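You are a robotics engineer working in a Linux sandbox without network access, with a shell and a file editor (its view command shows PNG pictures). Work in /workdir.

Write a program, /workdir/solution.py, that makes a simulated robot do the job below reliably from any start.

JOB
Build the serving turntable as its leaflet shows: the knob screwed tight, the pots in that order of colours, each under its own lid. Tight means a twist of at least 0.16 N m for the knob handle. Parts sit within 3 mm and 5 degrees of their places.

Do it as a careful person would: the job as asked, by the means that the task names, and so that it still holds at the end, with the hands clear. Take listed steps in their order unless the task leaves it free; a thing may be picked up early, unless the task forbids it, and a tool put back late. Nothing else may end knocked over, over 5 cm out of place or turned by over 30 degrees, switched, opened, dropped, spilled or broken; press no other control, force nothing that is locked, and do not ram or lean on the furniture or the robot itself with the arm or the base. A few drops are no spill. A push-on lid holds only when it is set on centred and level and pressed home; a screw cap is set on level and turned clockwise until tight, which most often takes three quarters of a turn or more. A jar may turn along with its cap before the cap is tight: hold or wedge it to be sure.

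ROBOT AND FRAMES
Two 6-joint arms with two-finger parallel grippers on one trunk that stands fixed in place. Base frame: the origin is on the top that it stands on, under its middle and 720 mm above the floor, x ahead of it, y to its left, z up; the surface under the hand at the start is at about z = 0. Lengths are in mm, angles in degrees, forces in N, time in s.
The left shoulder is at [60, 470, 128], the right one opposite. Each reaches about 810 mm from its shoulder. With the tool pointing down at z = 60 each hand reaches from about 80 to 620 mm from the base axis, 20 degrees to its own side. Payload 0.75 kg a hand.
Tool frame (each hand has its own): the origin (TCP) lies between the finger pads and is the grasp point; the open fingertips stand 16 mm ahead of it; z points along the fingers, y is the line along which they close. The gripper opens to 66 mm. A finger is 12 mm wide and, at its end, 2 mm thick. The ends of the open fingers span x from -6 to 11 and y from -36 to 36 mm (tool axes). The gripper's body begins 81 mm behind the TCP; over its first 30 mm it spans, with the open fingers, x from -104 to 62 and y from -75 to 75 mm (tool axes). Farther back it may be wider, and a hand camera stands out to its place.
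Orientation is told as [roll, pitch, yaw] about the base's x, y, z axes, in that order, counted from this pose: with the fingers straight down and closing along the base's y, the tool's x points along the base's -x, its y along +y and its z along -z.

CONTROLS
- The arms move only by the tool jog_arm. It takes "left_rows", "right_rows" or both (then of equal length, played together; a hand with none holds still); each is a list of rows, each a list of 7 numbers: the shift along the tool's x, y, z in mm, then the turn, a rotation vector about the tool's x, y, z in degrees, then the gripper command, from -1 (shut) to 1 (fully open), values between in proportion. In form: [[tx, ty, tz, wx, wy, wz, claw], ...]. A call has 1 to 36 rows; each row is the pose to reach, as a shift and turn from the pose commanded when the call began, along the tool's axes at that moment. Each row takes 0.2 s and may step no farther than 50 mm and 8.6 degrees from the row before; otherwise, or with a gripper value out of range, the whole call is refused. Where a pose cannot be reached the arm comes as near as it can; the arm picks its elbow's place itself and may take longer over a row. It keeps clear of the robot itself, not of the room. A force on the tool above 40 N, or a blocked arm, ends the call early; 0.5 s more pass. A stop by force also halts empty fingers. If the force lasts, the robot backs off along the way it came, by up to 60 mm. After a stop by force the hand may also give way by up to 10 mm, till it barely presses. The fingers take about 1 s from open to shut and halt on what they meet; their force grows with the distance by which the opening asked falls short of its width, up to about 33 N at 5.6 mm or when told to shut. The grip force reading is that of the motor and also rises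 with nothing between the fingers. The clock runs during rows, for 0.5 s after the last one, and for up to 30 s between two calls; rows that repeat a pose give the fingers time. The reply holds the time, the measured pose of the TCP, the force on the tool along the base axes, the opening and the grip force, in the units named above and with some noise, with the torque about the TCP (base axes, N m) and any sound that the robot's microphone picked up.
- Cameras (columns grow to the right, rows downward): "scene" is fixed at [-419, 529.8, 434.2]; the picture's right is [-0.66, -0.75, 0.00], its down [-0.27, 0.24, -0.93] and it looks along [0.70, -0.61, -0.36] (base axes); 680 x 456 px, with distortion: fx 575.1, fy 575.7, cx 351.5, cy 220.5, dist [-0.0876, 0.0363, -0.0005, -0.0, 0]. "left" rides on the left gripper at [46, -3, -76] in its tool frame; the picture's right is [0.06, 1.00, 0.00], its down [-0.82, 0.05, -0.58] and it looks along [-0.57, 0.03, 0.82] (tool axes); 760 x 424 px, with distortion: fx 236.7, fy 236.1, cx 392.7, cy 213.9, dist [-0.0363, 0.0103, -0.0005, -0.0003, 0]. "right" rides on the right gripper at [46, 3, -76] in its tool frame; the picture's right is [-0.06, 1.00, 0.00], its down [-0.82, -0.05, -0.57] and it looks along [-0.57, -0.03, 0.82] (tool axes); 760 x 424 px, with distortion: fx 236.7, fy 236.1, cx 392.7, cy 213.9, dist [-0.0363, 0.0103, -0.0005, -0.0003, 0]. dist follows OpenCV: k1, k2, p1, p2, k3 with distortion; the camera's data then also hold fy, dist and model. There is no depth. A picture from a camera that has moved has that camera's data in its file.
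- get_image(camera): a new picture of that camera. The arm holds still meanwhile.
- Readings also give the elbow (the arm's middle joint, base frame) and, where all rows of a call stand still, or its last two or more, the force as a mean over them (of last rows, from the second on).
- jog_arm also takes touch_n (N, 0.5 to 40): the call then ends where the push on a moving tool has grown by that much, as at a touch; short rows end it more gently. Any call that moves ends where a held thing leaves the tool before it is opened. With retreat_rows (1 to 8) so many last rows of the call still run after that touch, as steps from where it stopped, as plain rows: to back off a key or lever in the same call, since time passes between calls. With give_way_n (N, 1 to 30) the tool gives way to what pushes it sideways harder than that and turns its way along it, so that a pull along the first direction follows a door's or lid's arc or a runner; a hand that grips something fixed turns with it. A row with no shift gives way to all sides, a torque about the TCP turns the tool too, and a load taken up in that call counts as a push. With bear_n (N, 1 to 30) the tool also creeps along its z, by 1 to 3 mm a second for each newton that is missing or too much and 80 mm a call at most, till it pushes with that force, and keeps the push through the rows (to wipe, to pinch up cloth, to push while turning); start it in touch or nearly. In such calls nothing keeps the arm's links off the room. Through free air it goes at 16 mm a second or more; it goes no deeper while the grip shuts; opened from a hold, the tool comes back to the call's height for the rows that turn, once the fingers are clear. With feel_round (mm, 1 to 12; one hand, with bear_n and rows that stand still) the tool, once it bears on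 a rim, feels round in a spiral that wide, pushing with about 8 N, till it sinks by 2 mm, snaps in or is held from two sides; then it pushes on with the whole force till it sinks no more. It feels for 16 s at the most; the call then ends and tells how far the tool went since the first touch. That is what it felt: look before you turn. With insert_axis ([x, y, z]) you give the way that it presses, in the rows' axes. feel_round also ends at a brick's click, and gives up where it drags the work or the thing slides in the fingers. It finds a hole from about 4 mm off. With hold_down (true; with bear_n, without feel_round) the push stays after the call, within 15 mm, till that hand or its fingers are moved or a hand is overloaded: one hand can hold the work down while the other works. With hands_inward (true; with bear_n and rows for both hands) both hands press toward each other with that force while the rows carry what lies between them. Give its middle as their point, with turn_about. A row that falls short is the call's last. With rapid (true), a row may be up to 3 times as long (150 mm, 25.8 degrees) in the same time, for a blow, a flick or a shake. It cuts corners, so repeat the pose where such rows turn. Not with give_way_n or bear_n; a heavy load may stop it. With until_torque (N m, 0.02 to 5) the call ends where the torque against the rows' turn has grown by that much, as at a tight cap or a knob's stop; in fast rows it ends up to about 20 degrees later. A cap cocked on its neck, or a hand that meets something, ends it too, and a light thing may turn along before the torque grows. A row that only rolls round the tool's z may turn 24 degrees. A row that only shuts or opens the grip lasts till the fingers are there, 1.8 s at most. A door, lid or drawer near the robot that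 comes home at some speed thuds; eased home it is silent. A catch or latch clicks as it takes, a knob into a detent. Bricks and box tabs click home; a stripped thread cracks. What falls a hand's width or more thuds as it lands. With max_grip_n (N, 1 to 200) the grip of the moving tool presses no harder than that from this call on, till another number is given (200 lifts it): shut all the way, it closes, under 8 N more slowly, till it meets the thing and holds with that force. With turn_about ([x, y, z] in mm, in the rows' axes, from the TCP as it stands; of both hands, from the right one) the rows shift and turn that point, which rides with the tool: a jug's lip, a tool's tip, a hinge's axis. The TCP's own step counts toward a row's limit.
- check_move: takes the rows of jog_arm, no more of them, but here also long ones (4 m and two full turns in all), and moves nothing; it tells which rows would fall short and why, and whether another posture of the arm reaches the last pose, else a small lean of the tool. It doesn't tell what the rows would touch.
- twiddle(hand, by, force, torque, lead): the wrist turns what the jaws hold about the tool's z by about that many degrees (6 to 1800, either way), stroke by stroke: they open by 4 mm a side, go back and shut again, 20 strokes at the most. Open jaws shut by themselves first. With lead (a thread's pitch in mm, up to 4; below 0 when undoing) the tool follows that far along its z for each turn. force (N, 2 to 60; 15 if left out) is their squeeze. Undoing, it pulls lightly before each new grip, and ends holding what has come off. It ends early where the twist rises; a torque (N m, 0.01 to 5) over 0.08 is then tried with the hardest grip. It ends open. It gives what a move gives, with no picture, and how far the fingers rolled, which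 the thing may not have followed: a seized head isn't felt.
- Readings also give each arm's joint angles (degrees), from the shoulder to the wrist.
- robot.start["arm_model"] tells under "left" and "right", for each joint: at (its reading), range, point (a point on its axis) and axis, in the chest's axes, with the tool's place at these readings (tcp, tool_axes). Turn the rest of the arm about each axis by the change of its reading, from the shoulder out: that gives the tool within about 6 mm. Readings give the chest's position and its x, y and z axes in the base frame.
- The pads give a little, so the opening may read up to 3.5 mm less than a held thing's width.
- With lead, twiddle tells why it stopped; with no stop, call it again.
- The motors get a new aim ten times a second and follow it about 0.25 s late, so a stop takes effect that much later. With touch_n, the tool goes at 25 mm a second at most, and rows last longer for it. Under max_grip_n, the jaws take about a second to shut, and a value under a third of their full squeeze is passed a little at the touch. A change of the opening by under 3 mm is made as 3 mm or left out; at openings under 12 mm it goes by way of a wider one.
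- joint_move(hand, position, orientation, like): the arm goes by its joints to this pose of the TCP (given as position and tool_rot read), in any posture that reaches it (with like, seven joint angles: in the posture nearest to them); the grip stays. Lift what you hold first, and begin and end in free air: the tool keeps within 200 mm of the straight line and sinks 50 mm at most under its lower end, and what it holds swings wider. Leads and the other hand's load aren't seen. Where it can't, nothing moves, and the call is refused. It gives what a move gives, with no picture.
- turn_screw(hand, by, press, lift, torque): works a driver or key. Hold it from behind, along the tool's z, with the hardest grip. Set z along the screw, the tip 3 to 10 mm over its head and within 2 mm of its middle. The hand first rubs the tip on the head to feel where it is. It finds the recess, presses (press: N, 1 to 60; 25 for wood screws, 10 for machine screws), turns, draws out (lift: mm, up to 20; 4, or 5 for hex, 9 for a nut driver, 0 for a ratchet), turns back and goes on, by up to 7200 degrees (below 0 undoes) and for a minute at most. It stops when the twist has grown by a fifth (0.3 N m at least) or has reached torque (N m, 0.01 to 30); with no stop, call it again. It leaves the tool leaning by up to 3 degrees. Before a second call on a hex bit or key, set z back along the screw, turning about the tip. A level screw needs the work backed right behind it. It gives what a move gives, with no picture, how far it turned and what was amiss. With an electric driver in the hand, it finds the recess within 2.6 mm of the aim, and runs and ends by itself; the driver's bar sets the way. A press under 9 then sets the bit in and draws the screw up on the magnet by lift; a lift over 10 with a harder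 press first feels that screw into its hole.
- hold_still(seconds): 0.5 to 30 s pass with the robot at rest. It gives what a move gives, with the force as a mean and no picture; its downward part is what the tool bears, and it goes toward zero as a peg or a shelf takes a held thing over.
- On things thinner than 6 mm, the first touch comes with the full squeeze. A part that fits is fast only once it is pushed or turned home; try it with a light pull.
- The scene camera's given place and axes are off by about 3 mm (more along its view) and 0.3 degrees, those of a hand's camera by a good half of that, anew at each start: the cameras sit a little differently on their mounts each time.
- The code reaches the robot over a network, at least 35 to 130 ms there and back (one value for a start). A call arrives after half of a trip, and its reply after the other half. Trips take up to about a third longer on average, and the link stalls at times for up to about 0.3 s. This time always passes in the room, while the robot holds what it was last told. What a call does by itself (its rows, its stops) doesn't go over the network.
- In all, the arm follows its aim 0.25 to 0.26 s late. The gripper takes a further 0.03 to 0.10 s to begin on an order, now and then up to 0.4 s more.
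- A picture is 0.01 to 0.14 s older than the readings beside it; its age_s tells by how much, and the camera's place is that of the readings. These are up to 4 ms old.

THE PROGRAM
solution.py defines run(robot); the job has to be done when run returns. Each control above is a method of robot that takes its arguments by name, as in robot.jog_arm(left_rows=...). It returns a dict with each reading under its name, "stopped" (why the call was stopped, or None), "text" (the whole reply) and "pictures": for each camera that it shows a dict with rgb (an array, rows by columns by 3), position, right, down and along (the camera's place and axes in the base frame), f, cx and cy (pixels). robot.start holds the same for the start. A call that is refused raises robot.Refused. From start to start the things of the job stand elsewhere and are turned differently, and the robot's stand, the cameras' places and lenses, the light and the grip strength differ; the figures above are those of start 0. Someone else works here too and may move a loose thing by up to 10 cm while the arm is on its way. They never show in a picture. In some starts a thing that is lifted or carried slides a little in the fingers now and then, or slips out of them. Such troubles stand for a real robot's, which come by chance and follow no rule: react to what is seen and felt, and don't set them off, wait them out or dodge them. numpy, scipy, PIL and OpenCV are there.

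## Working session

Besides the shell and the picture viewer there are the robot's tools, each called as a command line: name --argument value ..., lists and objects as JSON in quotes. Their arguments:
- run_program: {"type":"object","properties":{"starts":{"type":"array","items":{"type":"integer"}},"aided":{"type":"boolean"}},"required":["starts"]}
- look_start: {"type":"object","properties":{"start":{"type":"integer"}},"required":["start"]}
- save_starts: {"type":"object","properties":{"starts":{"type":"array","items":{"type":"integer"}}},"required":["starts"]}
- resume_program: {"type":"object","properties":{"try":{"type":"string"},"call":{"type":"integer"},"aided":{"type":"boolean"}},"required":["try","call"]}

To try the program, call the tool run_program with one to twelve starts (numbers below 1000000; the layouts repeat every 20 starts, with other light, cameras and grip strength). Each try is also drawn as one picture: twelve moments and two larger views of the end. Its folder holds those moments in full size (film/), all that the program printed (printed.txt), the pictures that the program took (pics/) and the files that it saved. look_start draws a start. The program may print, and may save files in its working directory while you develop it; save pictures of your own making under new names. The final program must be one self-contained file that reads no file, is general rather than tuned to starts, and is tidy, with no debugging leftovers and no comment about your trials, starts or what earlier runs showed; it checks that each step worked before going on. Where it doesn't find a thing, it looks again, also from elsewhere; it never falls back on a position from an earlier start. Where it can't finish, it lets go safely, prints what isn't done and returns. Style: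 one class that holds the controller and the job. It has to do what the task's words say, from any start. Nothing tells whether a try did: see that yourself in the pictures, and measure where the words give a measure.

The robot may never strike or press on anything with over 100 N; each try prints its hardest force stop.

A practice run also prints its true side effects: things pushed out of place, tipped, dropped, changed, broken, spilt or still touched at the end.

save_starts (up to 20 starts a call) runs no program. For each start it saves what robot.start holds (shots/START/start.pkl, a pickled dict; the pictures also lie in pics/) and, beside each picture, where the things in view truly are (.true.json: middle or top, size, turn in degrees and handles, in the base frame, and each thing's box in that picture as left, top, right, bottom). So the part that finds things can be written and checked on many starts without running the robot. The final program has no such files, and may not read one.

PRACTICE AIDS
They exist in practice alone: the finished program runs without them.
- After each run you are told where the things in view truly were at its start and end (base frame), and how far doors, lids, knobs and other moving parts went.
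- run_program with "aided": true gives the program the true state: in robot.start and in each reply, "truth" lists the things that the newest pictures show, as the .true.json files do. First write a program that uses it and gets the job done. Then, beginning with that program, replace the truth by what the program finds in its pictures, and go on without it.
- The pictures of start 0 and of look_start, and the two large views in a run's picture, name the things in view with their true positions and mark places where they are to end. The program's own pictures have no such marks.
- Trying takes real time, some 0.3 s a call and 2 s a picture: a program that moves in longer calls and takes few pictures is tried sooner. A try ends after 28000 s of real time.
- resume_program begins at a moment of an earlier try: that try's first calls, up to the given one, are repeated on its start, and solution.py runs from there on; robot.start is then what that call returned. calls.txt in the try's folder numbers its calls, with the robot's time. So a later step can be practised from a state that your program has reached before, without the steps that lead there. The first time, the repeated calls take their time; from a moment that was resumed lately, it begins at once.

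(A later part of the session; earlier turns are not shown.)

```bash
cd /workdir/dev; cat parts/a_geometry.py parts/b_arms.py
```

```text
"""Builds the serving turntable that the leaflet shows.

Both arms are first calibrated against the turntable's base with their hand cameras. Every part is
then found by its colour and outline, measured again right before it is taken and while it is held,
set in place, and checked there. Lengths are in mm, angles in degrees, poses are 4 x 4 matrices.
"""
from functools import partial
from heapq import merge
from itertools import islice, permutations, product
from types import SimpleNamespace as Record

import cv2
import numpy as np
from scipy.spatial.transform import Rotation

# ---------------------------------------------------------------- poses

FINGERS_DOWN = np.diag([-1.0, 1.0, -1.0, 1.0])


def motion(six):
    """The poses that shifts and rotation vectors (..., 6) lead to."""
    six = np.asarray(six, float)
    flat = six.reshape(-1, 6)
    poses = np.tile(np.eye(4), (len(flat), 1, 1))
    poses[:, :3, :3] = Rotation.from_rotvec(flat[:, 3:], degrees=True).as_matrix()
    poses[:, :3, 3] = flat[:, :3]
    return poses.reshape(six.shape[:-1] + (4, 4))


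def between(start, end):
    """The shifts and rotation vectors from poses to poses, along the first ones' axes."""
    poses = np.linalg.inv(start) @ end
    turns = Rotation.from_matrix(poses[..., :3, :3].reshape(-1, 3, 3)).as_rotvec(degrees=True)
    return np.concatenate([poses[..., :3, 3], turns.reshape(poses.shape[:-2] + (3,))], -1)


def shift(x=0.0, y=0.0, z=0.0):
    return motion([x, y, z, 0, 0, 0])


def turn(x=0.0, y=0.0, z=0.0):
    return motion([0, 0, 0, x, y, z])


def frame(axes, origin):
    left, _, right = np.linalg.svd(np.transpose(axes))
    pose = shift(*origin)
    pose[:3, :3] = left @ right
    return pose


def apply(pose, points):
    return np.asarray(points, float) @ np.swapaxes(pose[..., :3, :3], -1, -2) + pose[..., None, :3, 3]


def spot(pose, point=(0, 0, 0)):
    return pose[..., :3, :3] @ np.asarray(point, float) + pose[..., :3, 3]


def attitude(heading, lean=0.0):
    """A hand that faces a heading, its fingers leaning that way from straight down."""
    return turn(z=heading) @ turn(y=-lean) @ FINGERS_DOWN


def bearing(vector):
    return np.degrees(np.arctan2(vector[1], vector[0]))


def polar(radius, angle):
    return np.array([radius * np.cos(np.radians(angle)), radius * np.sin(np.radians(angle))])


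def wrap(angle, period=360.0):
    return (angle + period / 2) % period - period / 2


def slant(pose):
    return np.degrees(np.arccos(min(1.0, abs(pose[2, 2]))))


def apart(first, second):
    return np.linalg.norm(first[..., :2, 3] - second[..., :2, 3], axis=-1)


def heading_of(tool):
    return bearing(-tool[:3, 0])


def grid(span, step):
    """Level shifts that cover a square."""
    ticks = np.arange(-np.ceil(span / step), np.ceil(span / step) + 1) * step
    return np.stack(np.meshgrid(ticks, ticks, [0.0]), -1).reshape(-1, 3)


def moved(pose, shifts):
    """Copies of a pose, shifted along the base's axes."""
    poses = np.tile(pose, (len(shifts), 1, 1))
    poses[:, :3, 3] += shifts
    return poses


# ---------------------------------------------------------------- arms

JOINTS = [0, 1, 3, 4, 5, 6]
# How far a joint's aim lies from where it comes to rest, after turning down and after turning up.
LAG = np.array([[-.14, -2.7, -.77, -.05, -.3, -.15], [.14, -.2, .15, .05, .3, .15]])
WRIST = (0, 0, -200)
TIP = 16.0
REACH = 596.0
OPEN = 66.0
# Spread of an arm's errors: joint zeros, place and tilt of its foot, sag, place and tilt of its camera.
ERROR_SPREAD = np.array([1, .7, 1, 2.5, 2.5, 3, 6, 6, 5, .25, .25, .3, .3, .5, .5, .5, .2, .2])


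def read_pose(reply, name):
    pose = shift(*reply[name + '_position'])
    pose[:3, :3] = Rotation.from_euler('xyz', reply[name + '_tool_rot'], degrees=True).as_matrix()
    return pose @ FINGERS_DOWN


def camera_pose(picture):
    return frame([picture['right'], picture['down'], picture['along']], picture['position'])


def make_arm(start, name):
    model = start['arm_model'][name]
    chest = frame(start['chest axes'], start['chest position'])
    points = apply(chest, model['point'])[JOINTS]
    twists = np.zeros((6, 4, 4))
    for twist, axis, point in zip(twists, np.array(model['axis'])[JOINTS] @ chest[:3, :3].T, points):
        twist[:3, :3] = np.cross(np.eye(3), axis / np.linalg.norm(axis))
        twist[:3, 3] = -twist[:3, :3] @ point
    zero = np.array(model['at'])[JOINTS]
    mount = np.linalg.inv(read_pose(start, name)) @ camera_pose(start['pictures'][name])
    return Record(name=name, side=np.sign(points[1, 1]), twists=twists, zero=zero, shoulder=points[1], joints=zero,
                  limits=np.array(model['range'])[JOINTS].T, home=chest @ frame(model['tool_axes'], model['tcp']),
                  given_mount=mount, mount=mount, errors=np.zeros(len(ERROR_SPREAD)), table=None, lag=LAG.copy(),
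                  free_lag=None, sense=np.ones(6, int), aim=None, opening=OPEN, width=OPEN, held=None, grip=None,
                  parked=False)


def reported(arm, joints):
    """The tool poses that the robot reports at these joint angles."""
    angles = np.radians(joints - arm.zero)[..., None, None]
    links = np.eye(4) + np.sin(angles) * arm.twists + (1 - np.cos(angles)) * (arm.twists @ arm.twists)
    pose = arm.home
    for index in range(5, -1, -1):
        pose = links[..., index, :, :] @ pose
    return pose


def actual(arm, joints, errors=None):
    """The poses that the tool truly has at these joint readings."""
    errors = arm.errors if errors is None else errors
    bent = joints + errors[:6]
    forearm = np.cos(np.radians(joints[..., 1] + joints[..., 2] - 90))
    bent[..., 1] += errors[11] * (np.sin(np.radians(joints[..., 1])) + forearm)
    bent[..., 2] += errors[12] * forearm
    foot = shift(*arm.shoulder) @ motion([*errors[6:11], 0]) @ shift(*-arm.shoulder)
    return foot @ reported(arm, bent)


def true_mount(arm, errors=None):
    errors = arm.errors if errors is None else errors
    return shift(z=TIP) @ motion([*errors[13:18], 0]) @ shift(z=-TIP) @ arm.mount


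def solve(model, arm, goal, joints):
    """The joint angles near the given ones at which the model has the tool at the goal."""
    for _ in range(40):
        poses = model(arm, joints + np.vstack([np.zeros(6), 0.01 * np.eye(6)]))
        slopes = between(poses[0], poses[1:]).T / 0.01
        change = np.linalg.solve(slopes.T @ slopes + 1e-5 * np.eye(6), slopes.T @ between(poses[0], goal))
        size = np.abs(change).max()
        joints = joints + change * min(1.0, 10 / (size + 1e-9))
        if size < 0.003:
            break
    return joints


def posture(arm, goal):
    """The joint angles that truly bring the tool to a pose, or None where there are none."""
    joints = wrap(solve(actual, arm, goal, arm.joints))
    within = (arm.limits[0] + 2 < joints).all() and (joints < arm.limits[1] - 2).all()
    return joints if within and np.abs(between(actual(arm, joints), goal)).max() < 0.1 else None


def leverage(arm, joints):
    """How each joint's lag scales with the weight that it bears in a posture."""
    lever = np.linalg.norm((spot(reported(arm, joints), (0, 0, -170)) - arm.shoulder)[:2])
    return np.array([1, lever / 500, max(0.3, (lever - 306 * np.sin(np.radians(joints[1]))) / 300), 1, 1, 1])


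def stretch(arm, poses):
    """The distance from shoulder to wrist that the robot reckons with for these true tool poses."""
    span = np.linalg.norm(spot(poses, WRIST) - arm.shoulder - arm.errors[6:9], axis=-1)
    return span + np.radians(arm.errors[2]) * np.sqrt(np.maximum(606.0 ** 2 - span ** 2, 0)) / 2


def eased(length):
    """The shares of a way at which its rows end, given its length in rows; the first and last go half as far."""
    steps = np.ones(int(np.ceil(length)) + 1 if length > 1 else 1)
    steps[[0, -1]] = 0.5
    return np.cumsum(steps) / steps.sum()


def line(start, end, pace):
    """Poses on the straight way between two poses, at most a pace apart."""
    way = between(start, end)
    return start @ motion(eased(max(np.linalg.norm(way[:3]), 5 * np.linalg.norm(way[3:])) / pace)[:, None] * way)


def spiral(pose, radius):
    """Poses on three level, widening turns round a pose."""
    shares = np.sqrt(np.arange(1, 34) / 33)
    return moved(pose, np.c_[polar(radius * shares, 1080 * shares).T, np.zeros(33)])
```

```bash
cd /workdir/dev; cat parts/c_pictures.py parts/d_shapes.py
```

```text
# ---------------------------------------------------------------- pictures

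# One finger in the tool's frame, y counted outward from its pad: its sharp edges near the tip, and a hull.
FINGER_EDGES = np.array([[(8.7, 1, 16), (16.6, 7, -14)], [(8.8, 0, 16), (-1.5, 0, 16)],
                         [(-1.4, 0, 16), (-6.7, 0, -14)]])
FINGER_HULL = np.array([(10.5, 0, 17), (10.5, 3, 17), (-2.5, 0, 17), (-18, 0, -62), (0, 0, -66), (17, 24, -30),
                        (15, 90, -36), (0, 60, -66)])


def make_view(picture, pose):
    """A picture with what is read off it: tones and their grain for edges, shades for colours."""
    rgb = picture['rgb'].astype(np.float32)
    tone = cv2.GaussianBlur(np.log(rgb + 25), (0, 0), 0.7)
    across, down = (cv2.Sobel(tone, cv2.CV_32F, *order) / 8 for order in ((1, 0), (0, 1)))
    grain = np.dstack([(across ** 2 - down ** 2).sum(2), 2 * (across * down).sum(2)])
    grain = cv2.GaussianBlur(grain / (np.linalg.norm(grain, axis=2, keepdims=True) + 0.003), (0, 0), 1.5)
    shades = np.log(cv2.GaussianBlur(rgb, (0, 0), 1) + 8) @ np.float32([[1, 0, 1 / 3], [-1, -1, 1 / 3], [0, 1, 1 / 3]])
    return Record(pose=pose, picture=picture, tone=tone, grain=grain, shades=shades, lens=np.asarray(picture['dist']),
                  focal=np.array([picture['f'], picture['fy']]), centre=np.array([picture['cx'], picture['cy']]))


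def project(view, points):
    local = (points - view.pose[:3, 3]) @ view.pose[:3, :3]
    flat = local[..., :2] / np.maximum(local[..., 2:], 1.0)
    square = np.minimum((flat * flat).sum(-1, keepdims=True), 6.0)
    flat = flat * (1 + square * (view.lens[0] + square * view.lens[1]) + 2 * flat @ view.lens[[3, 2], None])
    return np.clip((flat + square * view.lens[[3, 2]]) * view.focal + view.centre, -5000, 5000)


def sample(image, pixels, blend=True, outside=0.0):
    flat = pixels.reshape(-1, 2).astype(np.float32)
    padded = np.resize(flat, (len(flat) // 256 + 1, 256, 2))
    values = cv2.remap(image, padded, None, cv2.INTER_LINEAR if blend else cv2.INTER_NEAREST,
                       borderValue=(outside,) * 4)
    return values.reshape((-1,) + image.shape[2:])[:len(flat)].reshape(pixels.shape[:-1] + image.shape[2:])


def paint(image, view, points, value):
    """Fills the picture's hull of the points."""
    ahead = (points - view.pose[:3, 3]) @ view.pose[:3, 2] > 3
    if ahead.sum() > 2:
        cv2.fillConvexPoly(image, cv2.convexHull(project(view, points[ahead]).round().astype(np.int32)), value)


def normals_at(view, points, along, outward):
    """Where contour points lie in the picture, and the contour's outward normals there."""
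    pixels = project(view, points)
    normals = (project(view, points + 0.2 * along) - pixels)[..., ::-1] * (1, -1)
    side = np.sign((normals * (project(view, points + 0.2 * outward) - pixels)).sum(-1, keepdims=True))
    return pixels, normals * side / (np.linalg.norm(normals, axis=-1, keepdims=True) + 1e-9)


def find_edges(view, pixels, normals, brighter, window):
    """The nearest strong edge along each normal; brighter is +1 or -1 where the inside is known to be so."""
    steps = np.arange(-window - 1, window + 1.01, 0.5)
    tones = sample(view.tone, pixels[:, None] + steps[:, None] * normals[:, None])
    slopes = tones[:, 2:] - tones[:, :-2]
    strength = np.where(brighter[:, None] * slopes.sum(2) > 0, 0, np.linalg.norm(slopes, axis=2))
    before, here, after = strength[:, :-2], strength[:, 1:-1], strength[:, 2:]
    merit = ((here >= before) & (here > after)) * np.sqrt(here) * np.exp(-1.4 * (steps[2:-2] / window) ** 2)
    best = np.arange(len(pixels)), merit.argmax(1)
    bend = np.minimum(before[best] - 2 * here[best] + after[best], -1e-6)
    offsets = steps[2:-2][best[1]] + np.clip(0.25 * (before[best] - after[best]) / bend, -0.5, 0.5)
    return pixels + offsets[:, None] * normals, (merit[best] > 0) & (here[best] > 0.055)


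def segments(ends, count):
    """Points along straight edges, and the edges' directions there."""
    ends = np.asarray(ends, float)
    way = ends[:, 1:] - ends[:, :1]
    points = ends[:, :1] + np.linspace(0.12, 0.88, count)[:, None] * way
    return points.reshape(-1, 3), np.repeat(way[:, 0] / np.linalg.norm(way, axis=2), count, 0)


def camera_offset(pictures, mount):
    """How far the camera sits from its given place, by where its pictures show the open fingertips."""
    view = make_view(pictures[0], mount)
    grey = cv2.GaussianBlur(np.mean([picture['rgb'] for picture in pictures], (0, 3)).astype(np.float32), (0, 0), 1)
    points, along = segments(FINGER_EDGES + (0, OPEN / 2, 0), 10)
    outward = np.repeat([(1, 0, 0), (0, -1, 0), (0, -1, 0)], 10, 0)
    points, along, outward = (np.vstack([part, part * (1, -1, 1)]) for part in (points, along, outward))
    grid, best = np.mgrid[-6:7, -6:7, -8:9].reshape(3, -1).T, np.zeros(3)
    for step in (1.0, 0.25, 0.06):
        pixels, normals = normals_at(view, points - (best + step * grid)[:, None], along, outward)
        contrast = sample(grey, pixels + 1.2 * normals) - sample(grey, pixels - 1.2 * normals)
        best = best + step * grid[contrast.sum(1).argmax()]
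    return best


# ---------------------------------------------------------------- the parts

# How high each part sits above the foot of its host, and a ball above the table while it lies in its block.
BALL_SEAT, PLATTER_SEAT, KNOB_SEAT, POT_SEAT, LID_SEAT, BALL_BLOCK = 22.0, 42.0, 45.0, 10.0, 35.0, 11.0
RINGS = [polar(75, 60 * index) for index in range(6)]
WELLS = [polar(77.1, 90 + 72 * index) for index in range(5)]
DRAWN_POTS = [0.4 * well for well in WELLS]
KNOB_FOOT, KNOB_HEAD = [(0, 0), (12.2, 0), (12.4, 13.5), (8.5, 19.5)], [(15.8, 34), (15.7, 47.5), (0, 54)]
# The knob as it lies on its side, from a level frame under its head with x toward its foot.
ON_ITS_SIDE = shift(z=15.4) @ turn(y=-86) @ shift(z=-41)
BALL_PROFILE = [(10 * np.cos(angle), 10 + 10 * np.sin(angle)) for angle in np.radians(np.arange(-70, 90, 10))]
# The leaflet leans back on its stand; its frame lies in the middle of its drawing "from above".
LEAFLET_SLOPE = shift(z=59) @ turn(y=30) @ frame([(0, -1, 0), (0, 0, 1), (-1, 0, 0)], (0, 0, 0))
LEAFLET_CORNERS = np.array([(60, -69, 0), (60, 232, 0), (-360, 232, 0), (-360, -69, 0)])


def outline(profile, brighter=0, centre=(0, 0), play=0.15):
    """Samples of the contour of a convex turned solid; a profile of one (radius, height) is a plain circle.

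    Brighter is +1 or -1 where the inside is known to be so, and play is how far the contour may lie off.
    """
    profile = np.array(profile, float)
    count = int(np.clip(1.3 * profile[:, 0].max(), 24, 80))
    outward = np.c_[polar(1, np.arange(count) * 360 / count).T, np.zeros(count)]
    return (np.tile(centre, (count, 1)), np.tile(np.resize(profile, (16, 2)), (count, 1, 1)),
            np.cross((0, 0, 1), outward), outward, np.full(count, brighter), np.full(count, play))


def side_outline(profile, pose):
    """Samples of the contour that a turned solid shows from above when it lies at a pose, its x axis upward."""
    corners = [(0, radius, height) for radius, height in profile]
    corners = apply(pose, corners + [(0, -radius, height) for _, radius, height in corners[::-1]][1:])
    points, along = segments(np.stack([corners[:-1], corners[1:]], 1), 5)
    return (points[:, :2], np.tile((points * (0, 0, 1))[:, None, 1:], (1, 16, 1)), along, np.cross(along, (0, 0, 1)),
            np.zeros(len(points)), np.full(len(points), 0.6))


def circle(radius, height, count=12):
    return np.c_[polar(radius, np.arange(count) * 360 / count).T, np.full(count, height)]


def gather(outlines):
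    centres, profiles, along, outward, brighter, play = (np.concatenate(column) for column in zip(*outlines))
    profiles = profiles if np.ptp(profiles[:, 2:] - profiles[:, :-2]) else profiles[:, :2]
    return Record(centres=centres, profiles=profiles, along=along, outward=outward, brighter=brighter, play=play)


def make_shape(rims, skin, around, solids, pattern=(), period=0):
    """What a kind of part looks like.

    Rims are the outlines round its axis and pattern the others, which repeat with the period. Skin are points that
    have its colour, around are points that have not, and solids are cylinders (radius, foot, top) that enclose it.
    """
    return Record(rims=gather(rims), edges=gather([*rims, *pattern]), skin=np.vstack(skin), around=around,
                  solids=solids, period=period, top=max([top for _, _, top in solids], default=0))


def platter_shape(tops=(None,) * 5):
    """The platter; tops gives for each well the height of the rim of the pot or lid in it, if there is one."""
    wells = [outline([(radius, 17.7)], sign, well) for well, top in zip(WELLS, tops) if not top
             for radius, sign in ((32.9, 1), (29, -1))]
    wells += [outline([(28, POT_SEAT + 42), (28, top)], 0, well, 1.2) for well, top in zip(WELLS, tops) if top]
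    return make_shape([outline([(115, 1), (115, 8.2)]), outline([(6.5, 44)], -1), outline([(18.9, 44)])],
                      [circle(50, 8), circle(108, 8)], circle(127, 0), [(115, 0, 18), (19, 18, 44)], wells, 72)


SHAPES = {
    'base': make_shape(
        [outline([(100, 1), (100, 20)], -1)], [circle(45, 20), circle(94, 20)], circle(112, 0),
        [(100, 0, 20), (6, 20, 99)],
        [outline([(radius, 30)], sign, ring) for ring in RINGS for radius, sign in ((14.55, 1), (10.3, -1))], 60),
    'platter': platter_shape(),
    'pot': make_shape([outline([(28, 42)]), outline([(24, 42)], -1)], [circle(26, 42)], circle(36, 42), [(28, 0, 42)]),
    'lid': make_shape([outline([(28, 9)])], [circle(23, 11), circle(14, 14, 6)], circle(36, 9),
                      [(28, 0, 11), (9, 11, 31)]),
    'knob': make_shape([outline(KNOB_HEAD, play=0.4), outline([KNOB_FOOT[2], *KNOB_HEAD], -1, play=0.4)],
                       [circle(10, 46, 8), circle(0, 50, 1)], circle(28, 46), [(16, 0, 54)]),
    'fallen knob': make_shape([outline(1.55 * np.array(BALL_PROFILE), play=0.6)], [circle(8, 24, 8), circle(0, 30, 1)],
                              circle(28, 15), [(43, 0, 32)], [side_outline(KNOB_FOOT + KNOB_HEAD, ON_ITS_SIDE)], 360),
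    'ball': make_shape([outline(BALL_PROFILE)], [circle(5, 15, 6), circle(0, 15, 1)], circle(18, 8), [(10, 0, 20)]),
    'leaflet': make_shape([outline([(46, 0)], -1)], [circle(16, 0), circle(43, 0)], circle(52, 0), [],
                          [outline([(11, 0)], 0, pot) for pot in DRAWN_POTS], 72),
}
# Colours against the table's, on a log scale: red over green, blue over green, brightness; middle and spread.
COLOURS = {
    'red': ((.43, .09, -.35), (.13, .07, .35)), 'green': ((-.35, -.1, -.26), (.11, .1, .35)),
    'yellow': ((.04, -.42, -.07), (.06, .13, .35)), 'blue': ((-.31, .42, -.25), (.1, .1, .35)),
    'white': ((-.12, .19, .3), (.05, .06, .25)), 'steel': ((-.14, .22, .2), (.06, .07, .35)),
    'dark brown': ((.08, .07, -.62), (.06, .09, .22)), 'brown': ((.15, -.05, -.53), (.055, .09, .3)),
    'walnut': ((.09, .07, -.68), (.06, .09, .28)), 'printed brown': ((.2, -.1, -.4), (.12, .15, .35)),
}
POT_COLOURS = ('red', 'green', 'yellow', 'blue', 'white')


def make_thing(kind, colour, height=0.0):
    """A part. It rests level at a height; once it is placed, it goes along with a host, at a seat in its frame."""
    rest = LEAFLET_SLOPE if kind == 'leaflet' else shift(z=height)
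    return Record(kind=kind, colour=colour, shape=SHAPES[kind], rest=rest, pose=None, sure=False, stay=None,
                  placed=False, host=None, seat=None, origin=None, yaw=0.0, tried=[],
                  name=f'{colour} {kind}' if colour in POT_COLOURS else kind)


def contour(edges, poses, eye):
    """The points of outlines, in their own frame, that an eye sees as edges."""
    eye = np.einsum('...ji,...j->...i', poses[..., :3, :3], eye - poses[..., :3, 3])[..., None, :]
    ahead = ((eye[..., :2] - edges.centres) * edges.outward[:, :2]).sum(-1)
    steep = (edges.profiles[..., 0] - ahead[..., None]) / np.maximum(eye[..., 2:] - edges.profiles[..., 1], 1)
    corner = edges.profiles[np.arange(len(edges.centres)), steep.argmax(-1)]
    return np.concatenate([edges.centres + corner[..., :1] * edges.outward[:, :2], corner[..., 1:]], -1)


def show(view, edges, poses):
    """Outlines at these poses: own points, pixels, normals, and which of them are in sight."""
    local = contour(edges, poses, spot(view.pose))
    axes = np.swapaxes(poses[..., :3, :3], -1, -2)
    points = apply(poses, local)
    pixels, normals = normals_at(view, points, edges.along @ axes, edges.outward @ axes)
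    return local, pixels, normals, in_sight(view, points, pixels)


def in_sight(view, points, pixels):
    return sample(view.cover, pixels, False, 1000) < points[..., 2] + 3


def cover_up(view, things, target=None):
    """Notes for each pixel the height of the fingers or things that it shows; of a target only what juts up counts."""
    hulls = [apply(thing.pose, np.vstack([circle(radius, foot, 24), circle(radius, top, 24)]))
             for thing in things for radius, foot, top in thing.shape.solids[thing is target:]]
    hulls += [apply(thing.pose, LEAFLET_CORNERS) for thing in things if thing.kind == 'leaflet' and thing is not target]
    cover = np.full(view.tone.shape[:2], -100, np.float32)
    for hull in sorted(hulls, key=lambda points: points[:, 2].max()):
        paint(cover, view, hull, float(hull[:, 2].max()))
    for side in (1, -1):
        paint(cover, view, apply(view.tool, (FINGER_HULL + (0, view.width / 2, 0)) * (1, side, 1)), 1000)
    cover[[0, -1]] = cover[:, [0, -1]] = 1000
    view.cover = cv2.dilate(cover, np.ones((5, 5), np.uint8))


def fit(view, edges, start, spread, windows):
    """Fits outlines to the picture's edges, leaning toward the starting pose by its spread."""
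    pose, growth = start, 0.0
    nudges = motion(0.02 * np.eye(6))
    stiffness = np.diag(np.append(spread, 0.25) ** -2.0)
    for window in windows:
        local, pixels, normals, seen = show(view, edges, pose)
        marks, found = find_edges(view, pixels, normals, edges.brighter, window)
        misses = ((marks - pixels) * normals).sum(1) - growth
        slopes = ((project(view, apply(pose @ nudges, local)) - pixels) * normals).sum(2).T / 0.02
        slopes = np.c_[slopes, np.ones(len(slopes))]
        pull, change = stiffness @ np.append(between(pose, start), -growth), np.zeros(7)
        for _ in range(6):
            noise = 0.14 + edges.play ** 2 + ((misses - slopes @ change) * 1.6 / window) ** 2
            weighted = slopes.T * (seen & found) / noise
            change = np.linalg.solve(weighted @ slopes + stiffness, weighted @ misses + pull)
        pose, growth = pose @ motion(change[:6]), growth + change[6]
    close = seen & found & (np.abs(misses - slopes @ change) < 0.6 + edges.play * np.median(np.hypot(*slopes.T[:2])))
    # What the edges alone tell of the pose, as a root of its weight and the offset that goes with it.
    weight, lean = weighted @ slopes, weighted @ (misses - slopes @ change)
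    share = weight[:6, 6] / (weight[6, 6] + stiffness[6, 6])
    lean = lean[:6] - share * (lean[6] - stiffness[6, 6] * growth)
    doubt = np.linalg.inv(weight[:6, :6] - np.outer(share, weight[6, :6]) + 1e-4 * np.eye(6))
    root = np.linalg.inv(np.linalg.cholesky(doubt + np.diag([.3, .3, .3, .08, .08, .08]) ** 2))
    plenty = min(len(seen), 250)
    return Record(pose=pose, seen=seen.sum() / plenty, support=close.sum() / (seen.sum() + 2 + 0.02 * plenty),
                  root=root, offset=root @ doubt @ lean, relative=np.linalg.inv(view.pose) @ pose)


def edge_score(view, edges, poses):
    """How well the picture's edges run along the outlines, for each of many poses."""
    _, pixels, normals, seen = show(view, edges, poses)
    wanted = np.stack([normals[..., 0] ** 2 - normals[..., 1] ** 2, 2 * normals.prod(-1)], -1)
    scores = (sample(view.grain, pixels) * wanted).sum(-1) * seen
    return scores.sum(-1) / (seen.sum(-1) + 0.25 * scores.shape[-1])


def likeness(view, colour, points):
    """What share of the points that are in sight has the colour."""
    pixels = project(view, points)
    seen = in_sight(view, points, pixels)
    middle, spread = COLOURS[colour]
    distance = (((sample(view.shades, pixels) - view.table - middle) / spread) ** 2).sum(-1)
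    return (seen / (1 + (distance / 6) ** 2)).sum(-1) / (seen.sum(-1) + 0.1 * seen.shape[-1])


def table_shade(view, earlier):
    """The table's shade in a picture. Its colour is known after the first; its brightness goes with the exposure."""
    cover_up(view, [])
    points = grid(300, 10) + (*view.pose[:2, 3], 0)
    pixels = project(view, points)
    shades = sample(view.shades, pixels)[in_sight(view, points, pixels) & (abs(points[:, 0] - 280) < 190)]
    if earlier is None:
        return np.median(shades[shades[:, 2] > np.percentile(shades[:, 2], 30)], 0)
    bare = shades[(np.abs(shades - earlier) < (0.035, 0.045, 0.7)).all(1)]
    return np.append(earlier[:2], np.median(bare[:, 2])) if len(bare) > 30 else earlier


def find(view, shape, colour, expected, span, spread):
    """The best fit of a shape within a span of an expected pose, or None where the picture doesn't show it there."""
    def colour_score(shifts):
        inside, outside = (likeness(view, colour, apply(expected, points) + shifts[:, None])
                           for points in (shape.skin, shape.around))
        return inside * (1 - 0.6 * outside)

    step = max(0.6, (view.pose[2, 3] - expected[2, 3] - shape.skin[0, 2]) / 130, span / 250)
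    shifts = grid(max(span - step, 0), 3 * step)
    shifts = shifts[on_table(spot(expected) + shifts)]
    scores = colour_score(shifts)
    best = np.argsort(-scores)[:160]
    shifts = (shifts[best[scores[best] > 0.2], None] + grid(step, step)).reshape(-1, 3)
    if not len(shifts):
        return None
    scores = colour_score(shifts) * edge_score(view, shape.rims, moved(expected, shifts))
    results = []
    while scores.max() > 0.04 and len(results) < 4:
        chosen = shifts[scores.argmax()]
        scores[np.linalg.norm(shifts - chosen, axis=1) < 5 * step] = 0
        pose = shift(*chosen) @ expected
        if shape.period:
            pose = fit(view, shape.rims, pose, (*spread[:5], 0.01), (10, 6, 4) if spread[2] > 3 else (4,)).pose
            poses = pose @ motion(np.outer(np.arange(-shape.period / 2, shape.period / 2), np.eye(6)[5]))
            turned = between(pose, poses[edge_score(view, shape.edges, poses).argmax()])[5]
            pose = (pose if spread[2] > 3 else shift(*(spot(pose) - spot(expected))[:2]) @ expected) @ turn(z=turned)
        result = fit(view, shape.edges, pose, spread, (5, 3, 2, 2))
        result.shape, result.likeness = shape, colour_score(spot(result.pose)[None] - spot(expected))[0]
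        results.append(result)
        if result.support > 0.7 and result.likeness > 0.6:
            break
    results = [result for result in results if result.seen > 0.12 and result.support > 0.5
               and result.likeness > (0.22 if span < 50 and result.support > 0.65 else 0.35)]
    return max(results, key=lambda result: result.support * result.likeness, default=None)


def find_along(view, thing, heights, slide, tilt):
    """The fit of a thing that may be off in height by a range, and along the fingers and in tilt by about so much."""
    shifts = np.array([along * view.tool[:3, 0] + (0, 0, height) for height in np.arange(*heights, 0.5)
                       for along in np.arange(-3 * slide, 3 * slide + 0.1, 0.6)])
    poses = moved(thing.pose, shifts)
    scores = edge_score(view, thing.shape.edges, poses) - 0.004 * np.linalg.norm(shifts, axis=1)
    spread = (slide, slide, max(slide, 1), tilt, tilt, 5)
    return fit(view, thing.shape.edges, poses[scores.argmax()], spread, (4, 4, 4, 3, 3, 2, 2))


def on_table(points):
    return (abs(points[:, 0] - 330) < 400) & (abs(points[:, 1]) < 680)


def read_colours(view, leaflet):
    """The colours of the pots in the leaflet's drawing, counter-clockwise, or None where they aren't plain."""
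    rings = [apply(leaflet.pose, circle(7.5, 0) + (*pot, 0)) for pot in DRAWN_POTS]
    if not all(in_sight(view, ring, project(view, ring)).all() for ring in rings):
        return None
    shades = np.array([np.median(sample(view.shades, project(view, ring)), 0) - view.table for ring in rings])
    misses = {order: np.linalg.norm((shades - [COLOURS[colour][0] for colour in order])[:, :2], axis=1).max()
              for order in permutations(POT_COLOURS)}
    first, second = sorted(misses, key=misses.get)[:2]
    return first if misses[first] < 0.7 * misses[second] else None


def calibrate(arms, sightings, stays):
    """Adjusts the arms' errors and the things' places so that all sightings agree, and tells how well they do.

    A stay is a level pose at which a thing has stood untouched; a sighting refers to one of them.
    """
    count, size = len(sightings), len(ERROR_SPREAD)
    hand, stay, joints, relative, root, offset = (np.array([getattr(sighting, name) for sighting in sightings])
                                                  for name in ('hand', 'stay', 'joints', 'relative', 'root', 'offset'))

    def misfit(errors, places):
        cameras = np.empty((count, 4, 4))
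        for index, arm in enumerate(arms):
            cameras[hand == index] = actual(arm, joints[hand == index], errors[index]) @ true_mount(arm, errors[index])
        return np.einsum('nij,nj->ni', root, between(cameras @ relative, places[stay])) - offset

    errors, places = np.array([arm.errors for arm in arms]), np.array(stays)
    stiffness = np.concatenate([ERROR_SPREAD ** -2.0] * 2 + [np.full(3 * len(stays), 1e-3)])
    level, rows = [0, 1, 5], np.arange(count)
    for scale in (30, 10, 4, 3):
        misses, slopes = misfit(errors, places), np.zeros((count, 6, len(stiffness)))
        for index, nudge in enumerate(0.01 * np.eye(size)):
            slopes[rows, :, hand * size + index] = (misfit(errors + nudge, places) - misses) / 0.01
        for index, nudge in enumerate(motion(0.01 * np.eye(6)[level])):
            slopes[rows, :, 2 * size + 3 * stay + index] = (misfit(errors, places @ nudge) - misses) / 0.01
        weights = np.repeat(1 / (1 + (misses ** 2).sum(1) / scale ** 2), 6)
        slopes = slopes.reshape(6 * count, -1)
        pull = stiffness * np.concatenate([errors.ravel(), np.zeros(3 * len(stays))])
        change = -np.linalg.solve(slopes.T * weights @ slopes + np.diag(stiffness),
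                                  slopes.T * weights @ misses.ravel() + pull)
        errors = errors + change[:2 * size].reshape(2, size)
        places = places @ motion(change[2 * size:].reshape(-1, 3) @ np.eye(6)[level])
    for arm, values in zip(arms, errors):
        arm.errors = values
    stays[:] = places
    return np.linalg.norm(misses, axis=1)
```

```bash
cd /workdir/dev; cat parts/e_room.py
```

```text
# ---------------------------------------------------------------- room for the hand

# Cylinders (x, y, radius, top) that are always there: the table, the robot's pole and the arms' feet.
FIXTURES = [(0, 0, 5000, 0), (0, 0, 48, 70), (-10, 0, 32, 600), (60, 470, 62, 180), (60, -470, 62, 180)]
LEANS = (0, 10, -10, 20, -20, 30, 40)
# How each kind is held: the height of the spot on its axis, where that spot lies between the pads, the width there,
# the opening with which it is taken and let go, how far the hand may lean, and how far it may sink, slide and tilt in
# the fingers. How it is set in: the height above its seat where it first can touch, how far above
# and beside that the seat is looked at, how well it is aimed, how often that is tried with one grip, and for each
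# narrow place the height that is aimed at and the height below which it has passed.
GRASPS = {
    'ball': Record(height=10, pad=(3.7, 0, 11.5), width=20, opening=31, leans=LEANS, slack=None,
                   entry=2, hover=50, aside=0, aim=1.2, tries=3, stages=()),
    'platter': Record(height=31, pad=(4, 0, 0), width=38, opening=60, leans=LEANS, slack=(26, 1.5, 3),
                      entry=57, hover=30, aside=0, aim=0.6, tries=3, stages=((52, 55), (40, 42.5), (-2, 2.5))),
    'knob': Record(height=50, pad=(3.5, 0, 0), width=32, opening=48, leans=(0,), slack=(9, 0.05, 0.05),
                   entry=3, hover=12, aside=0, aim=0.6, tries=1, stages=((-2.5, 1.5),)),
    'pot': Record(height=33, pad=(4, 0, 0), width=56, opening=66, leans=LEANS, slack=(22, 1.5, 0.6),
                  entry=8, hover=25, aside=0, aim=0.8, tries=3, stages=((3, 5.5), (-2, 2.2))),
    'lid': Record(height=25, pad=(3.7, 0, 9), width=16, opening=36, leans=LEANS, slack=(12, 1.5, 0.6),
                  entry=7, hover=38, aside=62, aim=0.6, tries=3, stages=((3, 5.5), (-2, 2.0))),
}


def block(*spans):
    ticks = [np.linspace(low, high, int(np.ceil((high - low) / 13)) + 1) for low, high in spans]
    return np.stack(np.meshgrid(*ticks), -1).reshape(-1, 3)


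def hand_points(opening):
    """Points that outline a hand: its rail, its camera, the housing opposite that, and its fingers."""
    parts = [block((-28, 28), (-75, 75), (-76, -76)), block((36, 62), (-12, 12), (-66, -66)),
             block((-106, -40), (-24, 24), (-95, -95)), block((-106, -106), (-24, 24), (-150, -110))]
    for z in np.linspace(TIP, -62, 7):
        rise = TIP - z
        finger = block((-2 - rise / 5, 9 + min(rise / 4, 8)), (opening / 2, opening / 2 + 2 + rise / 2), (z, z))
        parts += [finger, finger * (1, -1, 1)]
    return np.vstack(parts)


def gaps(points, things):
    """How far each point is from the nearest fixture or thing; all that lies behind the leaflet counts as solid."""
    nearest = np.full(points.shape[:-1], np.inf)
    for x, y, radius, top in FIXTURES + [(*thing.pose[:2, 3], radius, thing.pose[2, 3] + top)
                                         for thing in things for radius, _, top in thing.shape.solids]:
        aside = np.hypot(points[..., 0] - x, points[..., 1] - y) - radius
        nearest = np.minimum(nearest, np.maximum(aside, points[..., 2] - top))
    for leaflet in (thing for thing in things if thing.kind == 'leaflet'):
        local = (points - spot(leaflet.pose)) @ LEAFLET_SLOPE[:3, :3] - LEAFLET_CORNERS[1]
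        nearest = np.minimum(nearest, np.max([local[..., 0], local[..., 2], points[..., 2] - 265], 0) - 3)
    return nearest


def room(tools, opening, things):
    """How much room a hand has to spare at each pose, allowing more for its body than for its fingertips."""
    points = hand_points(opening)
    return (gaps(apply(tools, points), things) - 0.1 * (TIP - points[:, 2])).min(-1)


def grip_for(kind, lean):
    """Where a part is to lie in the frame of a hand that takes it leaning."""
    grasp = GRASPS[kind]
    tip_aside = 0.06 * lean if kind == 'ball' else 0.0
    return shift(*grasp.pad) @ shift(x=tip_aside) @ np.linalg.inv(shift(z=grasp.height) @ attitude(0, lean))


def tool_for(point, heading, grip):
    """The pose of a hand that faces a heading and has the part in its grip standing level on a point."""
    hold = np.linalg.inv(grip)
    return shift(*point) @ turn(z=heading - heading_of(hold)) @ hold


def holds(arm, point, grip, opening, rise, things, tried=()):
    """Costs and poses, the best first, of a hand that holds a part on a point and can rise from there."""
    turns = np.arange(-140, 141, 10)
    tools = np.array([tool_for(point, heading, grip) for heading in turns + bearing(point - arm.shoulder)])
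    spare = REACH - np.maximum(stretch(arm, tools), stretch(arm, shift(z=rise) @ tools))
    turns, tools, spare = (column[spare > 0] for column in (turns, tools, spare))
    free, headings = room(tools, opening, things), turns + bearing(point - arm.shoulder)
    costs = (turns / 60) ** 2 + np.maximum(8 - free, 0) ** 2 / 6 + np.maximum(15 - spare, 0) / 10
    costs += sum(np.abs(wrap(headings - heading)) < 25 for heading in tried)
    for index in np.argsort(costs):
        if free[index] > -3 and posture(arm, tools[index]) is not None:
            yield costs[index], tools[index]


def within_reach(arm, pose):
    """A pose, drawn toward the shoulder as far as the arm's reach asks."""
    inward = polar(-2, bearing(spot(pose, WRIST) - arm.shoulder))
    for _ in range(150):
        if stretch(arm, pose) > REACH:
            pose = shift(*inward) @ pose
    return pose


def crossing(arm, start, end, pace):
    """Poses between two postures: the wrist goes straight, and the hand turns as the joints would turn it."""
    first, last = spot(actual(arm, start), WRIST), spot(actual(arm, end), WRIST)
    shares = eased(max(np.linalg.norm(last - first), 5 * np.abs(end - start).max()) / pace)[:, None]
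    poses = actual(arm, start + shares * (end - start))
    poses[:, :3, 3] += first + shares * (last - first) - spot(poses, WRIST)
    return poses


def route(arm, goal, things):
    """The lowest way to a goal that leaves room for the hand and for a load that sinks in it: up, across and down."""
    start = actual(arm, arm.joints)
    load = np.zeros((0, 3))
    if arm.held:
        radius = arm.held.shape.solids[0][0]
        load = apply(arm.grip, np.vstack([circle(ring, -12, 12 + int(ring / 2)) for ring in range(radius, 0, -9)]))
    low, high = sorted([start[2, 3], goal[2, 3]])
    best, most = None, -np.inf
    for level in np.append(low, np.arange(high, high + 160, 10)):
        corners = [within_reach(arm, shift(z=max(0, level - pose[2, 3])) @ pose) for pose in (start, goal)]
        ends = [posture(arm, corner) for corner in corners]
        if ends[0] is None or ends[1] is None:
            continue
        tools = crossing(arm, *ends, 8)
        free = min(room(tools, max(arm.width, arm.opening), things).min(),
                   gaps(apply(tools, load), things).min(initial=np.inf))
        if free > most + 1:
            most, best = free, [*line(start, corners[0], 25), *crossing(arm, *ends, 36), *line(corners[1], goal, 25)]
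        if free > 10:
            break
    return best if most > -3 else None
```

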